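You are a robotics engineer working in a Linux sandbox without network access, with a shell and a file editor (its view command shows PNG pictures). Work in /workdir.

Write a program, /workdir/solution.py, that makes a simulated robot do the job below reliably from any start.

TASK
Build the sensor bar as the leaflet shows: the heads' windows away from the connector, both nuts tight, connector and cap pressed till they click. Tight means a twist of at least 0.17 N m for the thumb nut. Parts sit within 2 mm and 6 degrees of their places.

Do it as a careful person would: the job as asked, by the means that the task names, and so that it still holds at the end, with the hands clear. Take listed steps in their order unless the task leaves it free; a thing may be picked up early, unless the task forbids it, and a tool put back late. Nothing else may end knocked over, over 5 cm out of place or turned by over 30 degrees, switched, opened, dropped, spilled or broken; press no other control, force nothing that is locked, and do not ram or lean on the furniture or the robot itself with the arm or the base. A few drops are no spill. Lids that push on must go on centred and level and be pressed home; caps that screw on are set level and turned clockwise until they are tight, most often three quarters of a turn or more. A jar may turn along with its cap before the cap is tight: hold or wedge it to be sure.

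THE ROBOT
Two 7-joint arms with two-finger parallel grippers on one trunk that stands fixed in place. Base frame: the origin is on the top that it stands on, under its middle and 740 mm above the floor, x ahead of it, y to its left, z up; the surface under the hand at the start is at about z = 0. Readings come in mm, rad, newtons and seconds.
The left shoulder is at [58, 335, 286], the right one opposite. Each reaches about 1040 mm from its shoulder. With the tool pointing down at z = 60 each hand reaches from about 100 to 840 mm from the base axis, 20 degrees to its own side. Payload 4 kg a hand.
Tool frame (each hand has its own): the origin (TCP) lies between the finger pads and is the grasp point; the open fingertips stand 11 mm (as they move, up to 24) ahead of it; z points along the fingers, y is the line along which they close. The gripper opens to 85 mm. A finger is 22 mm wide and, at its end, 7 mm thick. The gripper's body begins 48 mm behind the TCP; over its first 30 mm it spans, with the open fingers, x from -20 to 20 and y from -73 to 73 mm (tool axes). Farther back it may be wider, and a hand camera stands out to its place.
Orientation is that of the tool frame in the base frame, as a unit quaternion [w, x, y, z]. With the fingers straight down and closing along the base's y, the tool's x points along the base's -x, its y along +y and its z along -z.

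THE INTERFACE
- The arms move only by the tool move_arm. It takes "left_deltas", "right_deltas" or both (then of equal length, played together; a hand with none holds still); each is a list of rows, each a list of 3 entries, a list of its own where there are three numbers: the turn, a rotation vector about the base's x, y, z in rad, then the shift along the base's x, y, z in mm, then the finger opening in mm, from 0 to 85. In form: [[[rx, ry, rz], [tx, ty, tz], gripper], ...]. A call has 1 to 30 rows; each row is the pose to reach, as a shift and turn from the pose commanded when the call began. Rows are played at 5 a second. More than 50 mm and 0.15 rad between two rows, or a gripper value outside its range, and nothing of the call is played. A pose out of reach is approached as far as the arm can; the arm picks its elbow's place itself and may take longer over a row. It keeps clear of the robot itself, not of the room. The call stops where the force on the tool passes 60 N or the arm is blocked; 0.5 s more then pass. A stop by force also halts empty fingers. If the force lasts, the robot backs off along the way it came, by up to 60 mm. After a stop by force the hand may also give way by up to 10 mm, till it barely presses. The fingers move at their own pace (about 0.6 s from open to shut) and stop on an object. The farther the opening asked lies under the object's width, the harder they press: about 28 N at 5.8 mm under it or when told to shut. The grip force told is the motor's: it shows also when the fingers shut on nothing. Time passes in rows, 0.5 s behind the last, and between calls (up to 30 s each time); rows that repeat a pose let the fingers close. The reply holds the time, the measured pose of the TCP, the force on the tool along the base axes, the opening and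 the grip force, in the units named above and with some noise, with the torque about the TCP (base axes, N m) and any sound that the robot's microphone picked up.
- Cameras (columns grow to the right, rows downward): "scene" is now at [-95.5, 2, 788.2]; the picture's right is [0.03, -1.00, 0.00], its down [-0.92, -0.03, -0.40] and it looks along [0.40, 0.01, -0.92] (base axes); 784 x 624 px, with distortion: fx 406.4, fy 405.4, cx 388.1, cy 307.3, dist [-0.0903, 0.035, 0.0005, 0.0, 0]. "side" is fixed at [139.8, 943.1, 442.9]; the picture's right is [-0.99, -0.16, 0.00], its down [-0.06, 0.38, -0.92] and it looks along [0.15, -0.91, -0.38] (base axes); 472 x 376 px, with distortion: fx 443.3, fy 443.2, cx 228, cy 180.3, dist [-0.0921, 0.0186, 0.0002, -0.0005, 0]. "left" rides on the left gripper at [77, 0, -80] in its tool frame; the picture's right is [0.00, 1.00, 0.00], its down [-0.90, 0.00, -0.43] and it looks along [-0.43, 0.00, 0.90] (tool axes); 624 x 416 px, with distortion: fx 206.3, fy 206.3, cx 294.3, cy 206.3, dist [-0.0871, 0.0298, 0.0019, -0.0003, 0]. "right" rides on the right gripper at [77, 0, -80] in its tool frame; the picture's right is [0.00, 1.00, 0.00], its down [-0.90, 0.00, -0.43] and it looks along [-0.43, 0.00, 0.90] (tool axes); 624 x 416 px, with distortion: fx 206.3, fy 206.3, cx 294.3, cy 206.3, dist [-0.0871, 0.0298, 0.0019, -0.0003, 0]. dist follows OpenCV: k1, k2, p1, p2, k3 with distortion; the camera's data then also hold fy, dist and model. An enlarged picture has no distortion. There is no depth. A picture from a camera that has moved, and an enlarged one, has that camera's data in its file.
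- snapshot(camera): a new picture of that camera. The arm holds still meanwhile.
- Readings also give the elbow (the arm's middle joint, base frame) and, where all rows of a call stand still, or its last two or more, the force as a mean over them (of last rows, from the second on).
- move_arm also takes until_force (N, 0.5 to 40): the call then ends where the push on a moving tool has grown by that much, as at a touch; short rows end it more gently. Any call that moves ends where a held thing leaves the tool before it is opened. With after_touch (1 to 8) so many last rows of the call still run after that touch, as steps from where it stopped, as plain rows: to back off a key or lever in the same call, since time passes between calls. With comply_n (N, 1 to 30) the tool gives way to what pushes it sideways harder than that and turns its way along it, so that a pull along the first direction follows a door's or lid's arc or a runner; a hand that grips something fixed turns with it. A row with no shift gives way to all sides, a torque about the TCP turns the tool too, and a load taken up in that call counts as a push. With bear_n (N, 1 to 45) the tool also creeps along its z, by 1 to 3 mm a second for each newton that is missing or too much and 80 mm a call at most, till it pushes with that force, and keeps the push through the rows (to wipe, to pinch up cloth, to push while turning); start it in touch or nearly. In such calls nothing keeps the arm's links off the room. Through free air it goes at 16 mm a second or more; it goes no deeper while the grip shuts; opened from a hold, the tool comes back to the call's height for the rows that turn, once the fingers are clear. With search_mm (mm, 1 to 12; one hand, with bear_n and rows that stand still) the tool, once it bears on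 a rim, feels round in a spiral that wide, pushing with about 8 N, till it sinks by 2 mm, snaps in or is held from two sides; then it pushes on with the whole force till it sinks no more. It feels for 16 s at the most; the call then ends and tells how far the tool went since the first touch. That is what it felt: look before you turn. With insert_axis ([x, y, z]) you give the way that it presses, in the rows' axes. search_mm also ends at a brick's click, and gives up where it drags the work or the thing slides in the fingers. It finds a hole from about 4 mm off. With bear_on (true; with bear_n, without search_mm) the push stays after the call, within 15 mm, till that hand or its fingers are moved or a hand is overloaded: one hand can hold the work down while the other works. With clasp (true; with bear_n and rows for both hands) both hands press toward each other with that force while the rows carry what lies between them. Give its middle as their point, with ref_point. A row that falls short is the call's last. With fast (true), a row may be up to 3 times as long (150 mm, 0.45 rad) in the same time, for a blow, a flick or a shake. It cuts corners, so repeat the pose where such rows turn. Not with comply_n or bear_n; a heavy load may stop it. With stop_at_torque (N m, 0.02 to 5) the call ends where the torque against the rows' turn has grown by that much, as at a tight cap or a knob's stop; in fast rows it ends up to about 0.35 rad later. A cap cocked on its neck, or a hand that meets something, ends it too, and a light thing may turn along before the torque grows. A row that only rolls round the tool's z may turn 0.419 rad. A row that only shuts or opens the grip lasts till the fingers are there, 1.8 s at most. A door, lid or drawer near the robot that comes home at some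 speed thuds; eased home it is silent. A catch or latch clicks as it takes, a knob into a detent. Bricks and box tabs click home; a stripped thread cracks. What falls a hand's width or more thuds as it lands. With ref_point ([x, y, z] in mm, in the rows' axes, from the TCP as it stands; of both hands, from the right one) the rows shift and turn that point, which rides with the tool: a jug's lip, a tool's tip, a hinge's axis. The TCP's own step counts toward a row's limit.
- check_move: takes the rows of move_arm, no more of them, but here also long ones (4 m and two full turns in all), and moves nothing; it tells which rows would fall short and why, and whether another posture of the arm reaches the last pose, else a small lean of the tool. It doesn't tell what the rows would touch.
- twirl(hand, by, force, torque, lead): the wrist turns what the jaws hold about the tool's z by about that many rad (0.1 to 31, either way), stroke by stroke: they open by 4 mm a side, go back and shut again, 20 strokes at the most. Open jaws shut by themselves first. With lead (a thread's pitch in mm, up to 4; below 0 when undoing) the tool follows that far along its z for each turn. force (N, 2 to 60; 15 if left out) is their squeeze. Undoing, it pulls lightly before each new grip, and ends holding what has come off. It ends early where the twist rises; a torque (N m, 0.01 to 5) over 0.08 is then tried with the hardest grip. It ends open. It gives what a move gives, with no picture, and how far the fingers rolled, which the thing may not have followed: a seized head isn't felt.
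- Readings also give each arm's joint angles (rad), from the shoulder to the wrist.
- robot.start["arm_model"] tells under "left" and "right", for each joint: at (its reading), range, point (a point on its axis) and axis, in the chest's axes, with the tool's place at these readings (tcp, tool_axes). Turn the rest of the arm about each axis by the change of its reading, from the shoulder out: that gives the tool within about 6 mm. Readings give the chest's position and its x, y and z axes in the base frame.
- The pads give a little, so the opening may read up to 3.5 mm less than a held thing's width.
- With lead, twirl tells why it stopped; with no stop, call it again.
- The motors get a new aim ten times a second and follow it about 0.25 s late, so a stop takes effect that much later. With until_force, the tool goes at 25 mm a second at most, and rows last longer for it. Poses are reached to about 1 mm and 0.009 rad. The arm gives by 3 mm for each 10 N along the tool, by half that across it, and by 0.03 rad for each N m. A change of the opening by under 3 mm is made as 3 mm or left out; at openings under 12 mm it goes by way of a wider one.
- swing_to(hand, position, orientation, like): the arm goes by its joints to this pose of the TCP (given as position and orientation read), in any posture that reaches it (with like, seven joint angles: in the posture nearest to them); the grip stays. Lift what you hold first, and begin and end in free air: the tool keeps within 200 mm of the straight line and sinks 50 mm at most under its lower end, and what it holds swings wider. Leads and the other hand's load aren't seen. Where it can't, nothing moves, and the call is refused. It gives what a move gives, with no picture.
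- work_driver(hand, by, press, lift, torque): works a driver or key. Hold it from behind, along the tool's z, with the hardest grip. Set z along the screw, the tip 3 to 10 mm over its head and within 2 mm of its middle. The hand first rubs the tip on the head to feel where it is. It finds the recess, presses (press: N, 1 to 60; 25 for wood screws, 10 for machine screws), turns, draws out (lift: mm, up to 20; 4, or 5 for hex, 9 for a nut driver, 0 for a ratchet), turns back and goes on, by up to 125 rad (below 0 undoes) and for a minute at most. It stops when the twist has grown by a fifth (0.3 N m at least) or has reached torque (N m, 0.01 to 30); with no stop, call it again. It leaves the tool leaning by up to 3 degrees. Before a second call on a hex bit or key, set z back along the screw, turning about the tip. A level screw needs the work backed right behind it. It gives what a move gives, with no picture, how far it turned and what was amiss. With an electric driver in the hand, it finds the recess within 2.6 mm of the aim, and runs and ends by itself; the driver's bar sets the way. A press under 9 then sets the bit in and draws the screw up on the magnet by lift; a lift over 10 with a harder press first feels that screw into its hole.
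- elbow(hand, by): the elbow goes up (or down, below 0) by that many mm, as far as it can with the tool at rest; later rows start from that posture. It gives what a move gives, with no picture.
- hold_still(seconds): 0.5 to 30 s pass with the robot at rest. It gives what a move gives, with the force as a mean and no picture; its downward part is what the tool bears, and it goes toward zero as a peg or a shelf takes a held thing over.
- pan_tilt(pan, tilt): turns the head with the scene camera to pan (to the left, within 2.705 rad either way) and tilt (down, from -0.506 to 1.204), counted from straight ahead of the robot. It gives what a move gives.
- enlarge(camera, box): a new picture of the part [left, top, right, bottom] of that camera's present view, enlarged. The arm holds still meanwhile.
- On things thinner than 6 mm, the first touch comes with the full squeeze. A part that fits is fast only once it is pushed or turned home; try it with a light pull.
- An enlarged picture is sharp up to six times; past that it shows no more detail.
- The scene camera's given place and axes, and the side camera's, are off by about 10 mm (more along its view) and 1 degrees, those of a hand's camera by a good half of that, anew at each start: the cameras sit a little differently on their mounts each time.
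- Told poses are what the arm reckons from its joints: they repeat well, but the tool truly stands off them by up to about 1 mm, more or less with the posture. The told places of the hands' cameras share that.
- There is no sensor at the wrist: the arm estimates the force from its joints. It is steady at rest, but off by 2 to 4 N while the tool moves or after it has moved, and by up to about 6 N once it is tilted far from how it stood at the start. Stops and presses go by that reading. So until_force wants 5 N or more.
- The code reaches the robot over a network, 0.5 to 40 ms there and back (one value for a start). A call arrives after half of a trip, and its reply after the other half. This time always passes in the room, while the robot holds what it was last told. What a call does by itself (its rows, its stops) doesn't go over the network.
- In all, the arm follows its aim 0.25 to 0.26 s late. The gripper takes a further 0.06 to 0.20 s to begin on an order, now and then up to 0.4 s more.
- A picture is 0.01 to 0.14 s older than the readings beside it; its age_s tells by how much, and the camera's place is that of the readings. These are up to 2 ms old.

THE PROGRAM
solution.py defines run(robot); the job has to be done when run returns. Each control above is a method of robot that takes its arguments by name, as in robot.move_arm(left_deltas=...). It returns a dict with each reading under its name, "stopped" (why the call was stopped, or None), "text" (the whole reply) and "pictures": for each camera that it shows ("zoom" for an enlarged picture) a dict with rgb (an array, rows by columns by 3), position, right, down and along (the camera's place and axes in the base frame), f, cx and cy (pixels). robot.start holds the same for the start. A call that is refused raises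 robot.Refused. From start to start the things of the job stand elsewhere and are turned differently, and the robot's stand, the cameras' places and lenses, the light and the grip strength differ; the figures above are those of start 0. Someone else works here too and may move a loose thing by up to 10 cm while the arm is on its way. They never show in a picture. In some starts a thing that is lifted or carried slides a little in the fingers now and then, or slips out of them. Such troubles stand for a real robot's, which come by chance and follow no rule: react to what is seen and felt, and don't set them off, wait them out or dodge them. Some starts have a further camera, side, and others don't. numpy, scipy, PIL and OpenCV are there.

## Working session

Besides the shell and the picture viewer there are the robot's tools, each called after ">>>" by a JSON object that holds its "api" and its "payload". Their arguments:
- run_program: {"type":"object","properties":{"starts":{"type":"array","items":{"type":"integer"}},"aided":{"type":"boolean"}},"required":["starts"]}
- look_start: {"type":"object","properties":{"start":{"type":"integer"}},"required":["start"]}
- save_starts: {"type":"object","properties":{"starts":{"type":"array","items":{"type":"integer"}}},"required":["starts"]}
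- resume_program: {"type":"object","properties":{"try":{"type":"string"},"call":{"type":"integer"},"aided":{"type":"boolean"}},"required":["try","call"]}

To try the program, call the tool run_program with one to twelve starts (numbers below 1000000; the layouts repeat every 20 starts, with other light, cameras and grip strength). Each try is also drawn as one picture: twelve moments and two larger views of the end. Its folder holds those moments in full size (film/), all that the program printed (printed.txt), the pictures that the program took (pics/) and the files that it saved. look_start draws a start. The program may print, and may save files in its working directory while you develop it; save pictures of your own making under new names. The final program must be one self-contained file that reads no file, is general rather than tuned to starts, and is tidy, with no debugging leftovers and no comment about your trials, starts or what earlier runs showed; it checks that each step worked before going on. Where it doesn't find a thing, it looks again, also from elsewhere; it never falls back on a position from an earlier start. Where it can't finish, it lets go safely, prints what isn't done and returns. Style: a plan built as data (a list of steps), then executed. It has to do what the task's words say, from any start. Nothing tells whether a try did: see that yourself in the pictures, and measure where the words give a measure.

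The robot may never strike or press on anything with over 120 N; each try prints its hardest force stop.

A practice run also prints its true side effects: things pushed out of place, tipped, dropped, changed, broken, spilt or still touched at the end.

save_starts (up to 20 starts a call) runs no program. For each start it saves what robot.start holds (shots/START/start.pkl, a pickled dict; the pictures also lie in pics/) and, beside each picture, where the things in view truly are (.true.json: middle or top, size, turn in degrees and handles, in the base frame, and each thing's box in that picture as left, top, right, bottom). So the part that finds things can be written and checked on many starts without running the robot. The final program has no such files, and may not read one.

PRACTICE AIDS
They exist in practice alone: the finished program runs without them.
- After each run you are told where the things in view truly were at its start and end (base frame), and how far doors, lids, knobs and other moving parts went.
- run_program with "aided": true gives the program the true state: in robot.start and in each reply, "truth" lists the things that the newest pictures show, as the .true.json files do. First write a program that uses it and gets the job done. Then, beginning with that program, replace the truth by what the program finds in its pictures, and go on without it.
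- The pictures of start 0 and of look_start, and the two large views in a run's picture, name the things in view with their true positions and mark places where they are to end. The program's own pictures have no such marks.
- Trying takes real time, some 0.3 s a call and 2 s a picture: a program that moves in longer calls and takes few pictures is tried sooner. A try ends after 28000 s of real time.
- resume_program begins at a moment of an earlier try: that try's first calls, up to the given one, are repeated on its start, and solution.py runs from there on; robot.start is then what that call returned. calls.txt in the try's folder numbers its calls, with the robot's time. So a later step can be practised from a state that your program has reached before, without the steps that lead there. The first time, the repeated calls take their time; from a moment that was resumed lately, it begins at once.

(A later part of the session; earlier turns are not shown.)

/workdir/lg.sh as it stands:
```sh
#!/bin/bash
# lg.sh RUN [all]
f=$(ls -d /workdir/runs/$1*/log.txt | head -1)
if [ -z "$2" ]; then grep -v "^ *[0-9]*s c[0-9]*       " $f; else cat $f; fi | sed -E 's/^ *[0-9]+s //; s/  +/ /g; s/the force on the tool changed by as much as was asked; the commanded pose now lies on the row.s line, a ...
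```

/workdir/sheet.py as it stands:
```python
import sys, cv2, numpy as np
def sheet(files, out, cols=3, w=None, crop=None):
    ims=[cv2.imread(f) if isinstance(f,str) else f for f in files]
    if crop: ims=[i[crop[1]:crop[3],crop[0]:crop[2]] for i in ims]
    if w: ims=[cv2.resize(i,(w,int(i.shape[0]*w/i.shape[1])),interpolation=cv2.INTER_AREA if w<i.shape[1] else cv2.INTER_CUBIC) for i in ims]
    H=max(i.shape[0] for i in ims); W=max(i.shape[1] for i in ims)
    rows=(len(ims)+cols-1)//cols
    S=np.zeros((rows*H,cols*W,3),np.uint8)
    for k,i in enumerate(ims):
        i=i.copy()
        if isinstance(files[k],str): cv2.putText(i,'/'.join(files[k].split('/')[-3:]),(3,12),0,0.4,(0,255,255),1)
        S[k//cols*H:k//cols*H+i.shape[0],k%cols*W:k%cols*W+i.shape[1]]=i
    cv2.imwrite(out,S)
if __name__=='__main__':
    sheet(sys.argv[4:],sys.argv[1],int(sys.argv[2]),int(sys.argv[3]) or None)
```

View /workdir/v/a.png

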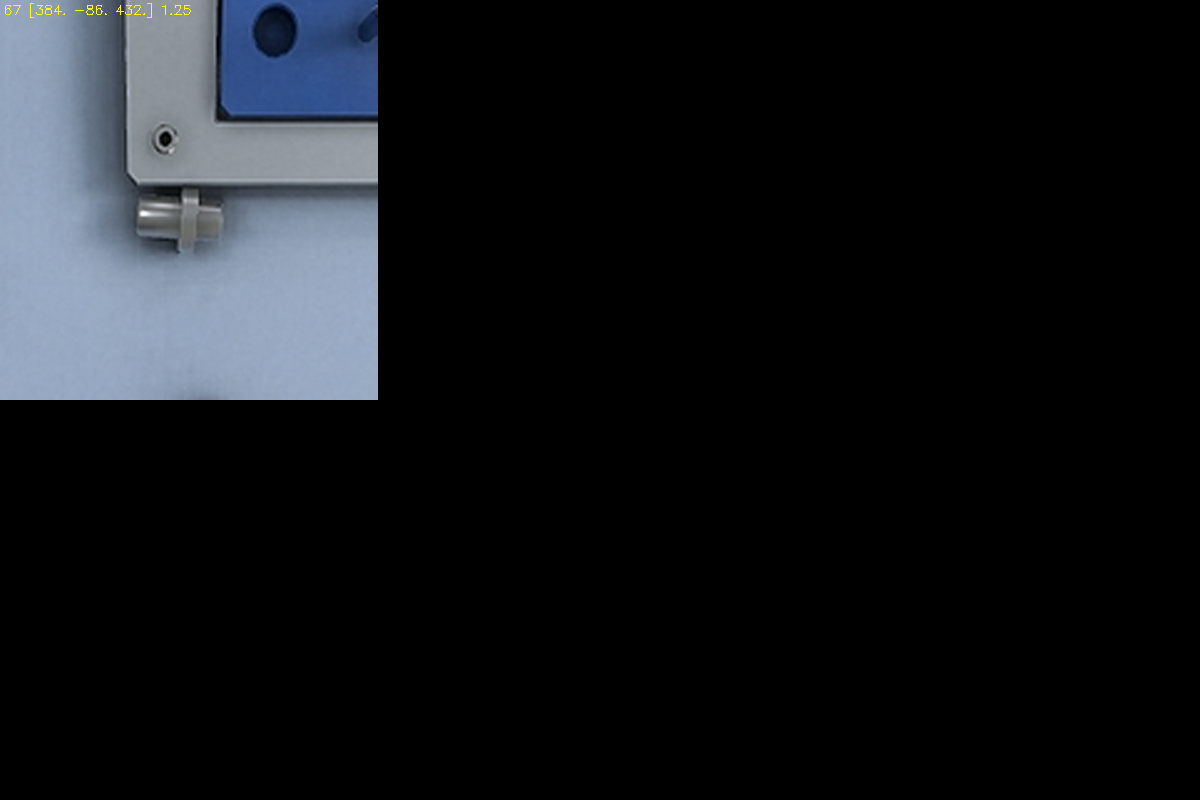

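```bash
cd /workdir; cat t23.py t24.py data.py tsurvey.py | cut -c1-260; ./lg.sh 029_start108 all | sed -n '/STEP 13/,$p' | grep -vE "bears_out|RECOVER|saved" | head -60 | cut -c1-170
```

```text
from data import *
import core
cv2.setNumThreads(1)
def setup(s,but='connector'):
    d=balanced(s); T=truths(s)
    b=Bench.__new__(Bench); b.bar=d['cal']['left'][1]; b.leaflet=LEAFLET.moved(d['leaflet']).solids; b.racks=[]; b.done=[]; b.things=[]
    for k,kind in KINDS.items():
        if k=='tray':
            h=[t for t in T if t['name']=='sensor head'][0]; b.things.append(Thing(k,shift(*true_of(s,k)[0][:2])@turn(z=h['yaw']*DEG)))
        for t in T:
            if t['name']==NAMES.get(k,k) and k!=but:
                b.things.append(Thing(k,shift(*t['centre'][:2],kind.level)@turn(z=t['yaw']*DEG)@kind.lying(UPRIGHT)))
                if kind.long and kind.level: b.racks+=RACK.moved(b.things[-1].pose@shift(kind.middle[0])).solids
    return b,[(v.behind(b.solids()),np.array(v.cell)) for v in d['sweep']],T
if __name__=='__main__':
  ims=[]
  sh=Shape([lathed([(0, 5), (1, 6), (8.5, 6)], -BLUE), lathed([(8.5, 9.5), (13.6, 9.5)], -BLUE), lathed([(13.6, 5.8), (27, 5.8), (28, 5)], -BLUE)],[(circle(4.5, 28), DARK)]); k=Kind(sh,ROUND)
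  for s in map(int,sys.argv[2:]):
    b,views,T=setup(s); c=true_of(s,'connector')[0]; yaw=[t for t in T if t['name']=='round connector'][0]['yaw']
    rough=[it for v,p in views for it in spot(k,v,p,(190,280),0,ROUND,2)]; fs=confirm(k,rough,[v for v,_ in views],3)
    P=shift(*c[:2])@turn(z=(yaw+90)*DEG)@k.lying(ON_SIDE)
    for tag,pose in [('true',P)]+[('%.2f'%f.support,f.pose) for f in fs if norm(carry(f.pose,k.middle)[:2]-c[:2])>8][:2]:
        m=carry(pose,k.middle); vs=sorted([v for v,_ in views if v.shows(m[None])[0]],key=lambda v:-v.scale(m))[:2]
        for v in vs:
            im=cv2.resize(crop(v,area(m,(30,30)),draw(v,sh,pose,k=3,n=14),k=3,pad=0),(200,200)); cv2.putText(im,f'{s} {tag} {v.scale(m):.1f}',(2,14),0,.5,(0,255,255)); ims.append(im)
  sheet(ims,sys.argv[1],8)
from t23 import *
def model(d):
    return Shape([lathed([(d/2, 5-d), (1+d/2, 6-d), (8.5, 6-d)], -BLUE), lathed([(8.5, 9.5-d), (13.6, 9.5-d)], -BLUE), lathed([(13.6, 5.8-d), (27-d/2, 5.8-d), (28-d/2, 5-d)], -BLUE)],[(circle(4.5-d, 28-d/2), DARK)])
for s in map(int,sys.argv[1:]):
    b,views,T=setup(s); c=true_of(s,'connector')[0]; yaw=[t for t in T if t['name']=='round connector'][0]['yaw']; o=[]
    for d in (0,.5,1):
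        k=Kind(model(d),ROUND)
        rough=[it for v,p in views for it in spot(k,v,p,(190,280),0,ROUND,2)]; fs=confirm(k,rough,[v for v,_ in views],2)
        good=[f for f in fs if norm(carry(f.pose,k.middle)[:2]-c[:2])<8]; bad=[f for f in fs if not any(f is g for g in good)]
        rg=[sc for sc,p in rough if norm(carry(p,k.middle)[:2]-c[:2])<8]; rb=[sc for sc,p in rough if norm(carry(p,k.middle)[:2]-c[:2])>14]
        o.append('%s rough %.2f/%.2f fit %.2f%s/%.2f'%(d,max(rg+[0]),max(rb+[0]),good[0].support if good else 0,'' if not good or good[0].pose[:3,2]@level_way(yaw*DEG)>.9 else '?',bad[0].support if bad else 0))
    print(s,' | '.join(o),flush=True)
from t5 import *
RUNS={s:glob.glob(f'/workdir/runs/01[01]_start{s+40}')[0] for s in range(20)}
def truths(s):
    T={}
    for f in glob.glob(f'/workdir/shots/{s%20}/pics/*.true.json'):
        for t in json.load(open(f))['things']: T[(t['name'],tuple(t['centre']))]=t
    return list(T.values())
def bgr(v): return np.ascontiguousarray(np.clip(v.rgb[...,::-1],0,255)).astype(np.uint8)
def balanced(s):
    d=load(RUNS[s])
    for side in ('left','right'):
        g=MAT/np.median([np.median(v.rgb.reshape(-1,3),0) for v in d['cal'][side][2]],0)
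        for v in d['sweep']:
            if v.side==side: v.rgb=np.float32(v.rgb*g)
    vs=[v for v in d['sweep'] if v.cell[0]>300]
    l=d['leaflet']; f=fit(LEAFLET,shift(*l[:2,3])@turn(z=heading(l)),vs,(20,20,1,.005,.005,.1),reach=40); d['leaflet']=f.pose; d['lscore']=f.score
    for v in d['sweep']: v.blinds+=LEAFLET.moved(f.pose).solids
    return d
NAMES={'board':'circuit board','cover':'cover plate','baffle':'light baffle','head':'sensor head','connector':'round connector','nut':'thumb nut','cap':'connector cap'}
def true_of(s,k):
    T=truths(s)
    if k=='tray':
        hs=[t for t in T if t['name']=='sensor head']; c=np.mean([t['centre'] for t in hs],0); return [carry(shift(*c)@turn(z=hs[0]['yaw']*DEG),(0,60,-14))]
    return [np.array(t['centre'],float) for t in T if t['name']==NAMES.get(k,k)]
from data import *
import core
cv2.setNumThreads(1)
_c=core.confirm; LAST=[]
def c2(kind,rough,views,count=1):
    r=_c(kind,rough,views,count+1); LAST[:]=r; return r[:count]
core.confirm=c2
for s in map(int,sys.argv[1:]):
    t0=time.time(); d=balanced(s); b=Bench.__new__(Bench); b.bar=d['cal']['left'][1]; b.leaflet=LEAFLET.moved(d['leaflet']).solids; b.racks=[]; b.done=[]; b.things=[]
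    views=[(v,np.array(v.cell)) for v in d['sweep']]; out=[]
    for name,kind in KINDS.items():
        count=max(1,sum(step.name==name for step in PLAN)); rests=kind.rests if kind.rests is ROUND else kind.rests[:1]
        th=b.search(name,views,(190,280),[kind.level],rests,count); T=true_of(s,name)
        for t in th:
            if kind.long and kind.level: b.racks+=RACK.moved(t.pose@shift(kind.middle[0])).solids
        e=[min([norm(t.middle[:2]-c[:2]) for t in th]+[999]) for c in T]
        ups=''.join('U' if t.upright else 's' if t.pose[2,2]>-.7 else 'd' for t in th)
        out.append('%s %s%s %.2f/%.2f'%(name[:3],'' if ups.strip('U')=='' else ups,'' if max(e+[0])<5 else '!!%d'%max(e),min([f.support for f in LAST[:count]]+[9]),LAST[count].support if len(LAST)>count else 0))
    print(s,'%ds'%(time.time()-t0),' | '.join(out),flush=True)
c634 STEP 13 nut
c635 swing_to left [441.7 279.1 182.9] F [-1.1 -1. 0.2] op 35.2 t 1296.5 
c636 swing_to left [388.1 539.7 195.6] F [-0.9 -1.8 0.3] op 35.2 t 1298.6 
c637 swing_to left [-87.9 705.2 233.1] F [-0.8 -0.2 -0.2] op 35.2 t 1302.2 
c638 swing_to right [ 213. -713.3 169.8] F [-0.6 -1.2 -1.8] op 50.8 t 1304.8 
c639 swing_to right [ 435. -503.2 108.9] F [-1.4 -2. -1.2] op 50.8 t 1307.4 
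c640 update tray True [ 311.84 -387.06 0. ] yaw -87.8 tilt 0.0
c640 update cap True [ 441.01 -355.81 0. ] yaw 6.4 tilt 0.0
c640 update nut True [ 434.87 -475.3 0. ] yaw 0.6 tilt 0.0
c641 search nut [ 434.74 -475.4 0. ] yaw -0.4 tilt 0.0
c641 update nut True [ 434.74 -475.4 0. ] yaw -0.4 tilt 0.0
c641 fit 249 refine score 0.61 sup 0.75 [-0.03 0.17 0.05] [0.01 0.05 1.97]
c641 fit 250 refine score 0.70 sup 0.88 [-0.35 3.55 -3.51] [5.75 1.76 1.65]
c642 move_arm right [ 434.9 -503.3 108.8] F [-1.1 -1. -0.7] op 33.7 t 1309.3 
c643 swing_to right [ 434.5 -475.6 135.2] F [ 1.5 -0.7 -1. ] op 33.7 t 1310.2 
c645 move_arm right {'until_force': 12} [ 435. -474.9 64.1] F [ 0.2 0.6 -0.8] op 33.7 t 1313.8 
c646 fit 251 refine score 0.58 sup 0.71 [-0.35 0.43 -0.01] [ 0.04 -0. 0.06]
c646 fit 252 refine score 0.75 sup 0.96 [-0.25 2.23 -2.01] [5.13 2.28 0.86]
c647 move_arm right {'until_force': 8} [ 435.1 -475.4 51.2] F [-0.1 -1.6 0. ] op 33.7 t 1315.2 
c648 move_arm right {'until_force': 8} [ 434.7 -474.3 29.2] F [-0.8 -1.8 -1.3] op 33.7 t 1317.1 
c649 move_arm right [ 434.8 -474.3 29.3] F [-0.6 -1.7 -1.2] op 24.0 t 1318.4 
c650 move_arm right [ 434.9 -474.4 44.3] F [-1.1 -1. -1.7] op 24.0 t 1319.5 
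c650 take nut right [ 434.74 -475.4 30.06] yaw -90.4 tilt 180.0 w 24.0 op 34.0 cost -8.3
c651 move_arm right [ 435.2 -474.7 63.3] F [-1.2 -0.4 -0.8] op 24.0 t 1320.8 
c652 swing_to right [ 444.3 -369. 64.1] F [ 0.8 -1.7 -1.4] op 24.0 t 1322.2 
c653 swing_to right [ 423.4 -269.4 63.9] F [ 0.5 -1.1 -1.1] op 24.0 t 1323.8 
c654 swing_to right [ 378.9 -183.8 108.9] F [-0.8 -0.6 -1.2] op 24.0 t 1325.4 
c655 swing_to right [ 314.4 -117.2 109.3] F [ 0.7 -1.1 -2.1] op 24.0 t 1326.9 
c656 fit 253 measure_load score 0.41 sup 0.43 [-0.14 0.14 0.16] [-0.6 0. 0. ]
c656 fit 254 measure_load score 0.67 sup 0.73 [-0.43 4.1 -3.84] [4.38 0.12 0.02]
c656 fit 255 measure_load score 0.68 sup 0.74 [-0.4 2.83 -3.85] [-5.77 0.14 0.08]
c656 fit 256 measure_load score 0.67 sup 0.73 [-0.32 4.87 -4.56] [ 6.82 0.42 -0.09]
c656 fit 257 measure_load score 0.68 sup 0.75 [-0.36 1.5 -3.96] [-15.81 0.26 0.19]
c656 fit 258 measure_load score 0.46 sup 0.48 [-0.24 3.79 -3.07] [ 5.87 -0.38 0.03]
c656 fit 259 measure_load score 0.68 sup 0.75 [-0.39 4.43 -0.38] [4.03 0.01 0. ]
c656 fit 260 measure_load score 0.70 sup 0.77 [-0.35 3.11 -0.31] [-5.95 0.07 0.07]
c656 fit 261 measure_load score 0.69 sup 0.75 [-0.29 5.36 -1.26] [ 7.4 0.6 -0.13]
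c656 fit 262 measure_load score 0.54 sup 0.59 [-0.29 -2.31 8.06] [ 3.66 -0.44 -0.23]
c656 fit 263 measure_load score 0.47 sup 0.49 [-0.22 4.21 0.37] [ 6.17 -0.33 0.05]
c656 fit 264 measure_load score 0.69 sup 0.76 [-0.41 -0.6 -4.25] [4.36 0.02 0. ]
c656 fit 265 measure_load score 0.66 sup 0.73 [-0.34 8.6 -3.17] [ 4.76 0.03 -0.05]
c656 fit 266 measure_load score 0.70 sup 0.78 [-0.36 -1.89 -4.25] [-5.66 0.09 0.08]
c656 fit 267 measure_load score 0.65 sup 0.71 [-0.16 0.44 -5.26] [ 8.16 0.32 -0.09]
c656 fit 268 measure_load score 0.66 sup 0.72 [-0.39 7.56 -3.44] [-5.59 0.17 0.09]
c656 fit 269 measure_load score 0.61 sup 0.66 [-0.34 9.54 -4.03] [ 6.87 0.21 -0.02]
c656 fit 270 measure_load score 0.38 sup 0.39 [ 0.51 1.86 -4.24] [ 1.44 -0.8 -0.3 ]
c656 fit 271 measure_load score 0.36 sup 0.37 [ 1.68 1.82 -2.84] [-12.79 0.27 -0.08]
c656 fit 272 measure_load score 0.53 sup 0.57 [-0.53 1.77 5.77] [5.7 0.22 0.23]
c656 fit 273 measure_load score 0.44 sup 0.45 [-0.21 8.12 -2.39] [ 4.8 -0.18 -0.03]
c656 fit 274 measure_load score 0.68 sup 0.76 [-0.37 -0.27 -0.85] [ 3.91 -0.11 -0.02]
c656 fit 275 measure_load score 0.60 sup 0.65 [0.02 7.36 1.89] [ 3.63 -0.06 -0.08]
c656 fit 276 measure_load score 0.70 sup 0.77 [-0.33 -1.64 -0.66] [-5.9 0.03 0.07]
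c656 fit 277 measure_load score 0.67 sup 0.73 [-0.19 1.01 -1.99] [ 8.38 0.46 -0.07]
c656 fit 278 measure_load score 0.11 sup 0.07 [-1.81 1.37 0.07] [-2.41 -0.63 -0.08]
c656 fit 279 measure_load score 0.49 sup 0.50 [-0.23 3.49 6.65] [ 8.96 0.09 -0.07]
c656 fit 280 measure_load score 0.71 sup 0.78 [-0.32 -2.85 -0.97] [-16.04 0.29 0.17]
c656 fit 281 measure_load score 0.50 sup 0.53 [-0.14 0.24 -0.76] [ 8.17 -0.06 0.01]
c656 fit 282 measure_load score 0.16 sup 0.12 [ 0.9 -2.54 -1.95] [1.76 0.11 0.04]
c656 fit 283 measure_load score 0.14 sup 0.14 [-0.04 2.85 1.91] [-0.01 -0.01 0. ]
c656 fit 284 measure_load score 0.71 sup 0.78 [-0.32 4.81 2.91] [ 3.44 -0.16 -0.04]
```

```bash
cd /workdir; ./lg.sh 029_start108 all | sed -n '/STEP 13/,$p' | grep -vE "bears_out|RECOVER|saved|fit [0-9]* measure_load" | sed -n '27,90p' | cut -c1-170; ls runs/029_start108/ | grep -E "fit_25[0-3]"; cd runs/029_start108; python3 ../../sheet.py ../../v/a.png 2 624 fit_249_refine.jpg fit_251_refine.jpg fit_252_refine.jpg fit_253_measure_load.jpg
```

```text
c654 swing_to right [ 378.9 -183.8 108.9] F [-0.8 -0.6 -1.2] op 24.0 t 1325.4 
c655 swing_to right [ 314.4 -117.2 109.3] F [ 0.7 -1.1 -2.1] op 24.0 t 1326.9 
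c656 measure_load [ 4.36 0.35 -35.29] yaw -0.0 tilt 3.5
c657 move_arm right {'until_force': 8} [ 315.8 -120.4 106.2] F [-0.2 -0.5 -2. ] op 24.0 t 1330.5 
c659 measure_load [ 4.31 0.36 -35.23] yaw -0.0 tilt 3.7
c659 fit 300 measure_bar score 0.68 sup 0.65 [-0.04 0.47 0.57] [-0.11 -0.29 0.12]
c660 move_arm right [ 315. -119.3 107.2] F [-0.5 -0.4 -2.1] op 24.0 t 1332.3 
c661 move_arm right {'until_force': 8} [ 315.4 -119.9 98.7] F [ 0.6 -0.7 -0.1] op 24.0 t 1333.6 
c662 move_arm right {'until_force': 8} [ 315.6 -119.6 92.6] F [ 0.2 -0.5 -0.9] op 24.0 t 1334.9 
c662 put_in nut over goal [ 0.67 -0.4 4.78]
c663 twirl 0.25 [315.8, -118.7, 89.7] ['fingers rolled: 1.745', 'strokes: 2', 'stopped: the grip shut on nothing']
c663 twirl right {'by': 20, 'force': 15, 'torque': 0.25, 'lead': 1} [ 315.8 -118.7 89.7] F [-0.9 -1.2 -0.5] op 0.0 t 1355.6 the grip shut on nothing 
c664 move_arm right [ 315.8 -118.7 89.6] F [-1. -1.2 -0.4] op 0.0 t 1356.5 
c664 TROUBLE nut the nut has slipped out of the fingers
c665 move_arm right [ 315.8 -118.7 89.6] F [-0.9 -1.1 -0.5] op 8.0 t 1357.8 
c666 move_arm right {'until_force': 15} [ 316.5 -118.9 129.6] F [-1. -1.9 -1.3] op 8.0 t 1360.2 
c666 STEP 13 nut
c667 swing_to right [ 363.5 -544.1 175.4] F [-0.3 -1.9 -1.3] op 8.0 t 1364.8 
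c668 swing_to right [ -88.5 -704.9 232.8] F [ 2.1 -2. -0.6] op 8.0 t 1369.2 
c669 swing_to left [-87.8 705.1 233.1] F [-1. -1.2 0.3] op 35.2 t 1370.0 
c670 swing_to right [ -88.2 -705. 232.8] F [ 2.1 -2. -0.6] op 8.0 t 1370.8 
c671 swing_to left [-87.8 705.1 233.1] F [-1.1 -1.2 0.2] op 35.2 t 1371.5 
c672 swing_to right [ -88.2 -705. 232.8] F [ 2. -2. -0.7] op 8.0 t 1372.2 
c673 swing_to left [-87.8 705.1 233.1] F [-1.2 -1.4 0. ] op 35.2 t 1373.0 
c674 swing_to right [ -88.2 -705. 232.8] F [ 2.1 -2.1 -0.8] op 8.0 t 1373.8 
c674 !! locate no camera gets there
c674 TROUBLE nut no camera gets there
c675 move_arm left [-87.8 705.1 233.1] F [-1.2 -1.2 0.1] op 43.2 t 1374.9 
c676 move_arm left {'until_force': 15} [-87.8 705.1 233.1] F [-1.3 -1.2 0.1] op 43.2 t 1375.8 
c676 STEP 13 nut
c677 swing_to left [-87.8 705.1 233.1] F [-1.1 -1.2 0.1] op 43.2 t 1376.6 
c678 swing_to right [ -88.2 -705. 232.8] F [ 2.1 -2.1 -0.7] op 8.0 t 1377.3 
c679 swing_to left [-87.8 705.1 233.1] F [-1.1 -1.3 0. ] op 43.2 t 1378.1 
c680 swing_to right [ -88.2 -705. 232.8] F [ 2. -2.1 -0.7] op 8.0 t 1378.8 
c681 swing_to left [-87.7 705.1 233.1] F [-1.2 -1.3 0.3] op 43.2 t 1379.5 
c682 swing_to right [ -88.2 -705. 232.8] F [ 2.1 -2. -0.6] op 8.0 t 1380.3 
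c683 swing_to left [-87.8 705.1 233.1] F [-1.1 -1.3 0.1] op 43.2 t 1381.0 
c683 !! locate no camera gets there
c683 TROUBLE nut no camera gets there
c684 move_arm right [ -88.2 -705. 232.8] F [ 2. -2.1 -0.6] op 16.0 t 1382.2 
c685 move_arm right {'until_force': 15} [ -88.2 -705. 232.8] F [ 2.1 -2. -0.6] op 16.0 t 1383.1 
c685 STEP 13 nut
c686 swing_to right [ -88.2 -705. 232.8] F [ 2. -2. -0.7] op 16.0 t 1383.9 
c687 swing_to left [-87.8 705.1 233.1] F [-1.2 -1.1 0. ] op 43.2 t 1384.6 
c688 swing_to right [ -88.2 -705. 232.8] F [ 2. -2.1 -0.6] op 16.0 t 1385.4 
c689 swing_to left [-87.8 705.1 233.1] F [-1.1 -1.3 0.1] op 43.2 t 1386.1 
c690 swing_to right [ -88.2 -705. 232.8] F [ 2. -2.1 -0.7] op 16.0 t 1386.8 
c691 swing_to left [-87.8 705.1 233.1] F [-1.1 -1.1 0.3] op 43.2 t 1387.6 
c692 swing_to right [ -88.2 -705. 232.8] F [ 2. -2.1 -0.7] op 16.0 t 1388.3 
c692 !! locate no camera gets there
c692 TROUBLE nut no camera gets there
c693 move_arm left [-87.8 705.1 233.1] F [-1.2 -1.3 0.4] op 51.2 t 1389.4 
c694 move_arm left {'until_force': 15} [-87.8 705.1 233.1] F [-1.2 -1.3 0.2] op 51.2 t 1390.4 
c694 STEP 13 nut
c695 swing_to left [-87.8 705.1 233.1] F [-1. -1.3 0.2] op 51.2 t 1391.2 
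c696 swing_to right [ -88.2 -705. 232.8] F [ 2. -2.1 -0.7] op 16.0 t 1391.9 
c697 swing_to left [-87.8 705.1 233.1] F [-1.1 -1.2 0.1] op 51.2 t 1392.7 
c698 swing_to right [ -88.2 -705. 232.8] F [ 2. -2.1 -0.6] op 16.0 t 1393.4 
c699 swing_to left [-87.8 705.1 233.1] F [-1.1 -1.3 0.1] op 51.2 t 1394.2 
c700 swing_to right [ -88.2 -705. 232.8] F [ 2. -2.1 -0.6] op 16.0 t 1394.9 
c701 swing_to left [-87.8 705.1 233.1] F [-1.1 -1.3 0.1] op 51.2 t 1395.6 
c701 !! locate no camera gets there
c701 TROUBLE nut no camera gets there
c702 move_arm right [ -88.2 -705. 232.8] F [ 2. -2.1 -0.6] op 24.0 t 1396.8 
fit_250_refine.jpg
fit_251_refine.jpg
fit_252_refine.jpg
fit_253_measure_load.jpg
```

View /workdir/v/a.png

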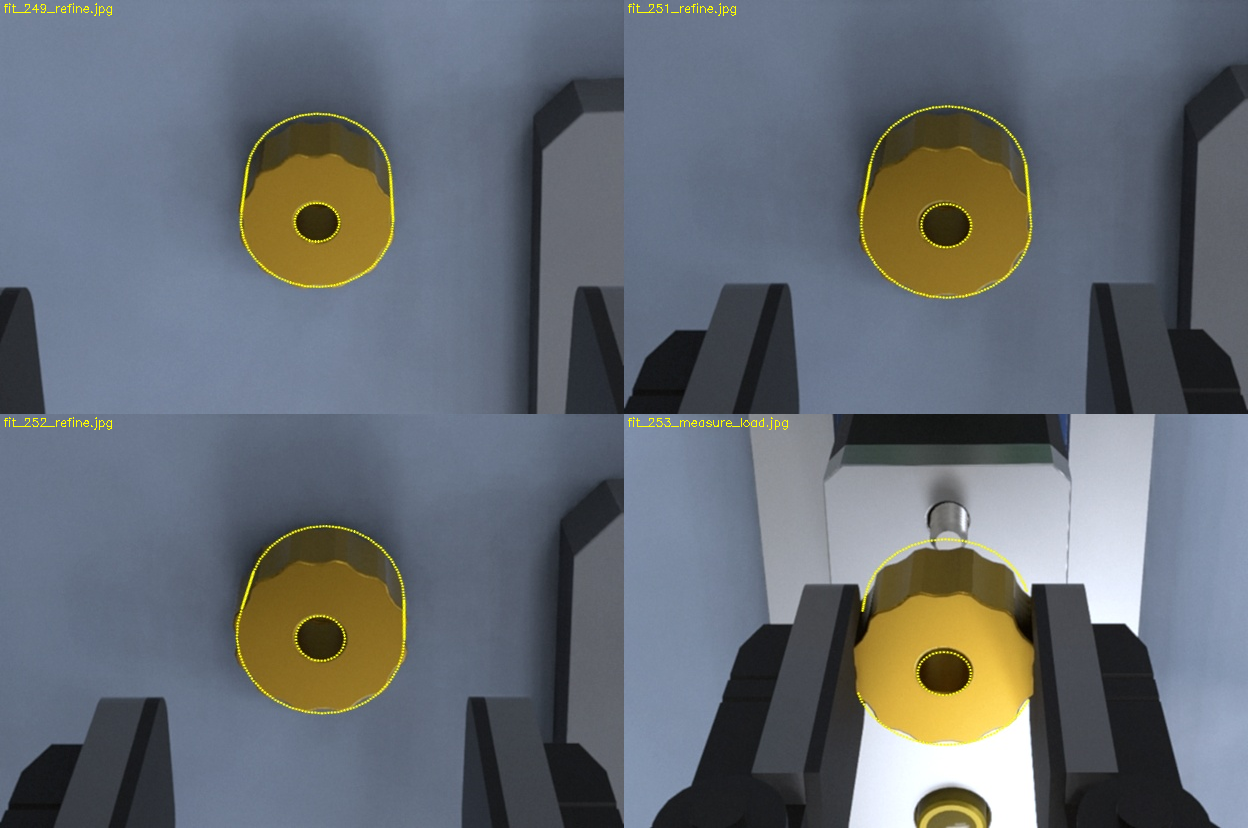

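```bash
cd /workdir && wc -l src/*.py && cat src/a_head.py src/b_shapes.py
```

```text
  102 src/a_head.py
  139 src/b_shapes.py
  217 src/c_vision.py
  143 src/d_kinds.py
  259 src/e_arm.py
  106 src/f_room.py
  310 src/g_bench.py
  376 src/h_hands.py
   84 src/i_plan.py
 1736 total
"""Builds the sensor bar with two arms.

Parts are found by matching their shapes to the pictures, taken with a grasp
that is planned against what stands around, measured in the fingers, and set in
under force control. Lengths are in mm, angles in rad, poses are 4 x 4 frames.
"""
import collections
import contextlib
import copy
import functools
import itertools
import operator
import re
from dataclasses import dataclass, field, replace

import cv2
import numpy as np
from numpy.linalg import inv, norm
from scipy.ndimage import gaussian_filter1d, maximum_filter
from scipy.optimize import least_squares
from scipy.spatial import ConvexHull
from scipy.spatial.transform import Rotation

DEG = np.pi / 180


class Trouble(Exception):
    """A move or a check has failed; the step may be tried again."""


class NoWay(Trouble):
    """An arm can't get there; it has touched nothing."""


def persist(action, choices):
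    """Tries an action with each of these choices till it works."""
    for choice in choices[:-1]:
        with contextlib.suppress(Trouble):
            return action(choice)
    return action(choices[-1])


# ---------------------------------------------------------------- frames

def frame(place=(0, 0, 0), axes=None):
    pose = np.eye(4)
    pose[:3, 3] = place
    if axes is not None:
        pose[:3, :3] = axes
    return pose


def shift(x=0, y=0, z=0):
    return frame((x, y, z))


def rotation(vector):
    return cv2.Rodrigues(np.array(vector, float))[0]


def rotvec(axes):
    return Rotation.from_matrix(axes[:3, :3]).as_rotvec()


def turn(x=0, y=0, z=0):
    return frame(axes=rotation((x, y, z)))


def carry(pose, points):
    return np.asarray(points, float) @ pose[:3, :3].T + pose[:3, 3]


def nudge(pose, step):
    """The pose shifted by step[:3] and turned about its origin by step[3:]."""
    return frame(pose[:3, 3] + step[:3], rotation(step[3:]) @ pose[:3, :3])


def between(start, end):
    """The step that nudges start into end."""
    return np.r_[end[:3, 3] - start[:3, 3], rotvec(end[:3, :3] @ start[:3, :3].T)]


def apart(one, other):
    return norm(one[:3, 3] - other[:3, 3])


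def angle_between(one, other):
    return norm(between(one, other)[3:])


def heading(pose, axis=0):
    return np.arctan2(pose[1, axis], pose[0, axis])


def flattened(pose):
    """The pose with its place and heading, level on the bench."""
    return shift(*pose[:2, 3]) @ turn(z=heading(pose))


def unit(vectors):
    return vectors / (norm(vectors, axis=-1, keepdims=True) + 1e-9)


# ---------------------------------------------------------------- shapes

def tint(red, green, blue):
    """The way in colour space from grey to this colour; it counts twice as much as light."""
    colour = np.array([red, green, blue], float)
    return 2 * unit(colour - colour.mean())


ANY = np.zeros(3)
LIGHT = unit(np.ones(3))
DARK = -LIGHT
BLUE, GREEN, RED = tint(50, 80, 130), tint(50, 96, 55), tint(126, 50, 50)
YELLOW, PURPLE = tint(144, 128, 55), tint(88, 55, 112)
ORANGE, BRASS = tint(183, 103, 42), tint(137, 107, 41)
MAT = np.array([135, 150, 175])     # the bench's colour, by which pictures are balanced


def circle(radius, z, x=0, y=0, corners=32):
    angles = np.arange(corners) * 2 * np.pi / corners
    return np.c_[x + radius * np.cos(angles), y + radius * np.sin(angles), np.full(corners, z)]


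def oblong(length, width, z, x=0, y=0, corner=0.01):
    a, b, c = length / 2, width / 2, corner
    half = np.array([[a, c - b], [a, b - c], [a - c, b], [c - a, b]])
    return np.c_[np.r_[half, -half] + (x, y), np.full(8, z)]


class Solid:
    """A convex body. Its outline differs from what lies behind by `shade`."""

    def __init__(self, points, shade=None, planes=None):
        self.points, self.shade, self.planes = np.asarray(points, float), shade, planes
        if planes is None:
            self.planes = np.unique(ConvexHull(self.points).equations.round(5), axis=0)

    def moved(self, pose):
        return Solid(carry(pose, self.points), self.shade, self.planes @ inv(pose))

    def hides(self, eye, points, grown):
        """Which of the points lie behind this body, seen from the eye."""
        height = self.planes[:, :3] @ eye + self.planes[:, 3] - grown
        slope = self.planes[:, :3] @ (points - eye).T + 1e-12
        cross = -height[:, None] / slope
        enters = np.where(slope < 0, cross, 0).max(0)
        leaves = np.where(slope > 0, cross, 1).min(0)
        return enters < leaves

    def distance(self, points):
        """How far outside the points are, at least."""
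        return (self.planes[:, :3] @ points.T + self.planes[:, 3:]).max(0)


def slab(length, width, low, high, shade=None, x=0, y=0, corner=0.01):
    return Solid(np.r_[oblong(length, width, low, x, y, corner),
                       oblong(length, width, high, x, y, corner)], shade)


def lathed(rings, shade=None, x=0, y=0):
    return Solid(np.concatenate([circle(radius, z, x, y) for z, radius in rings]), shade)


def box_creases(length, width, low, high):
    corners = np.array(list(itertools.product((-1, 1), repeat=3)))
    half, middle = np.array([length, width, high - low]) / 2, (0, 0, (low + high) / 2)
    return [(np.array([a, b]) * half + middle, np.diag(a)[a == b])
            for a, b in itertools.combinations(corners, 2) if (a == b).sum() == 2]


@dataclass
class Shape:
    """Convex bodies with the lines that show on them."""
    solids: list
    marks: list = field(default_factory=list)       # closed lines, with their inside's shade
    creases: list = field(default_factory=list)     # fine lines, with the normals of their faces

    def moved(self, pose):
        return Shape([solid.moved(pose) for solid in self.solids],
                     [(carry(pose, line), shade) for line, shade in self.marks],
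                     [(carry(pose, line), normals @ pose[:3, :3].T) for line, normals in self.creases])

    def __add__(self, other):
        return Shape(self.solids + other.solids, self.marks + other.marks, self.creases + other.creases)

    def points(self):
        return np.concatenate([solid.points for solid in self.solids])

    def girth(self):
        """About the length of its outline."""
        return 3 * np.ptp(self.points, axis=0).max()


# The bar's frame: x along it toward the connector, from midway between the studs.
STUDS, SEATS, POCKETS, SOCKET = (-82, 82), (-54, -18, 18, 54), (-50, -14, 22, 58), 110
BASE_TOP, STUD_TOP, PITCH = 19, 60, 1

JIG = Shape(
    [slab(280, 80, 0, 15, x=15, corner=3),
     Solid(np.r_[oblong(224.6, 46.4, 15, 15), oblong(222, 44, BASE_TOP, 15, corner=3)], unit(BLUE / 2 + DARK))]
    + [lathed([(BASE_TOP, 3), (STUD_TOP - 2, 3), (STUD_TOP, 2)], x=x) for x in STUDS],
    [(circle(1.95, 18, 15 + x, y), DARK) for x in (-128, 128) for y in (-28, 28)]
    + [(circle(6.3, BASE_TOP, SOCKET), DARK), (oblong(280, 80, 15, 15, corner=3), ANY)])
TRAY = Shape([slab(220, 170, 0, 15, -BLUE, corner=6), slab(190, 8, 15, 19, y=-58)],
             [(circle(6.5, 15, 30, 58), DARK)])
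RACK = Shape([slab(148, 88, -12, 0)])       # what board and cover each lie on
LEAFLET = Shape([slab(420, 297, -2, 0, LIGHT, y=148.5).moved(shift(z=6) @ turn(x=60 * DEG)),
                 Solid([(x, y, z) for x in (-209, 209) for y, z in ((3, 0), (150, 258), (193, 0))])])
BOARD = Shape(
    [slab(214, 40, 0, 2, GREEN, x=15, corner=3), slab(143.6, 26, 2, 10.3, -GREEN, corner=1)],
    [(circle(3.3, 2, x), -GREEN) for x in STUDS] + [(circle(6.25, 2, SOCKET), -GREEN)]
    + [(oblong(23.4, 15.4, 10.3, x), DARK) for x in POCKETS])
BAFFLE = Shape(
    [slab(184, 40, 0, 24, DARK, corner=3)],
    [(circle(3.5, 24, x), DARK) for x in STUDS] + [(circle(9, 24, x), ANY) for x in SEATS])
COVER = Shape(
    [slab(184, 40, 0, 8, ANY, corner=3)],
    [(circle(3.5, 8, x), DARK) for x in STUDS] + [(circle(7.25, 8, x), ANY) for x in SEATS])
HEAD = Shape(
    [Solid(np.concatenate([oblong(19.9, 11.9, z) for z in (0, 10)]
                          + [oblong(21, 13, z, corner=0.55) for z in (0.55, 9.45)]), ANY)],
    [(oblong(8.85, 8.25, 10.1, -4), DARK), (oblong(6.25, 5.8, 10.1, -4), unit(BLUE / 2 + LIGHT)),
     (oblong(7.5, 6.3, 10.1, 5.55, -2.45), ANY)],
    box_creases(20.5, 12.5, 0.25, 9.8))
CONNECTOR = Shape(
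    [lathed([(0, 5), (1, 6), (8.5, 6)], -BLUE), lathed([(8.5, 9.5), (13.6, 9.5)], -BLUE),
     lathed([(13.6, 5.8), (27, 5.8), (28, 5)], -BLUE)],
    [(circle(4.5, 28), DARK)],
    [(circle(radius, z), np.zeros((0, 3))) for z, radius in ((0, 5), (8.5, 9.5), (13.6, 9.5))])
NUT = Shape([lathed([(0, 11.6), (14, 11.6)], BRASS)], [(circle(3.4, 14), DARK)])
CAP = Shape([lathed([(0, 8.5), (13, 8.5), (14, 7.6)], ORANGE)], [(circle(6.3, 0)[::-1], DARK)])


def lens_shape(shade):
    return Shape([lathed([(0, 8.1), (8.5, 8.1)], shade),
                  lathed([(8.5, 6.6), (15.1, 6.6), (16, 5.7)], shade)])
```

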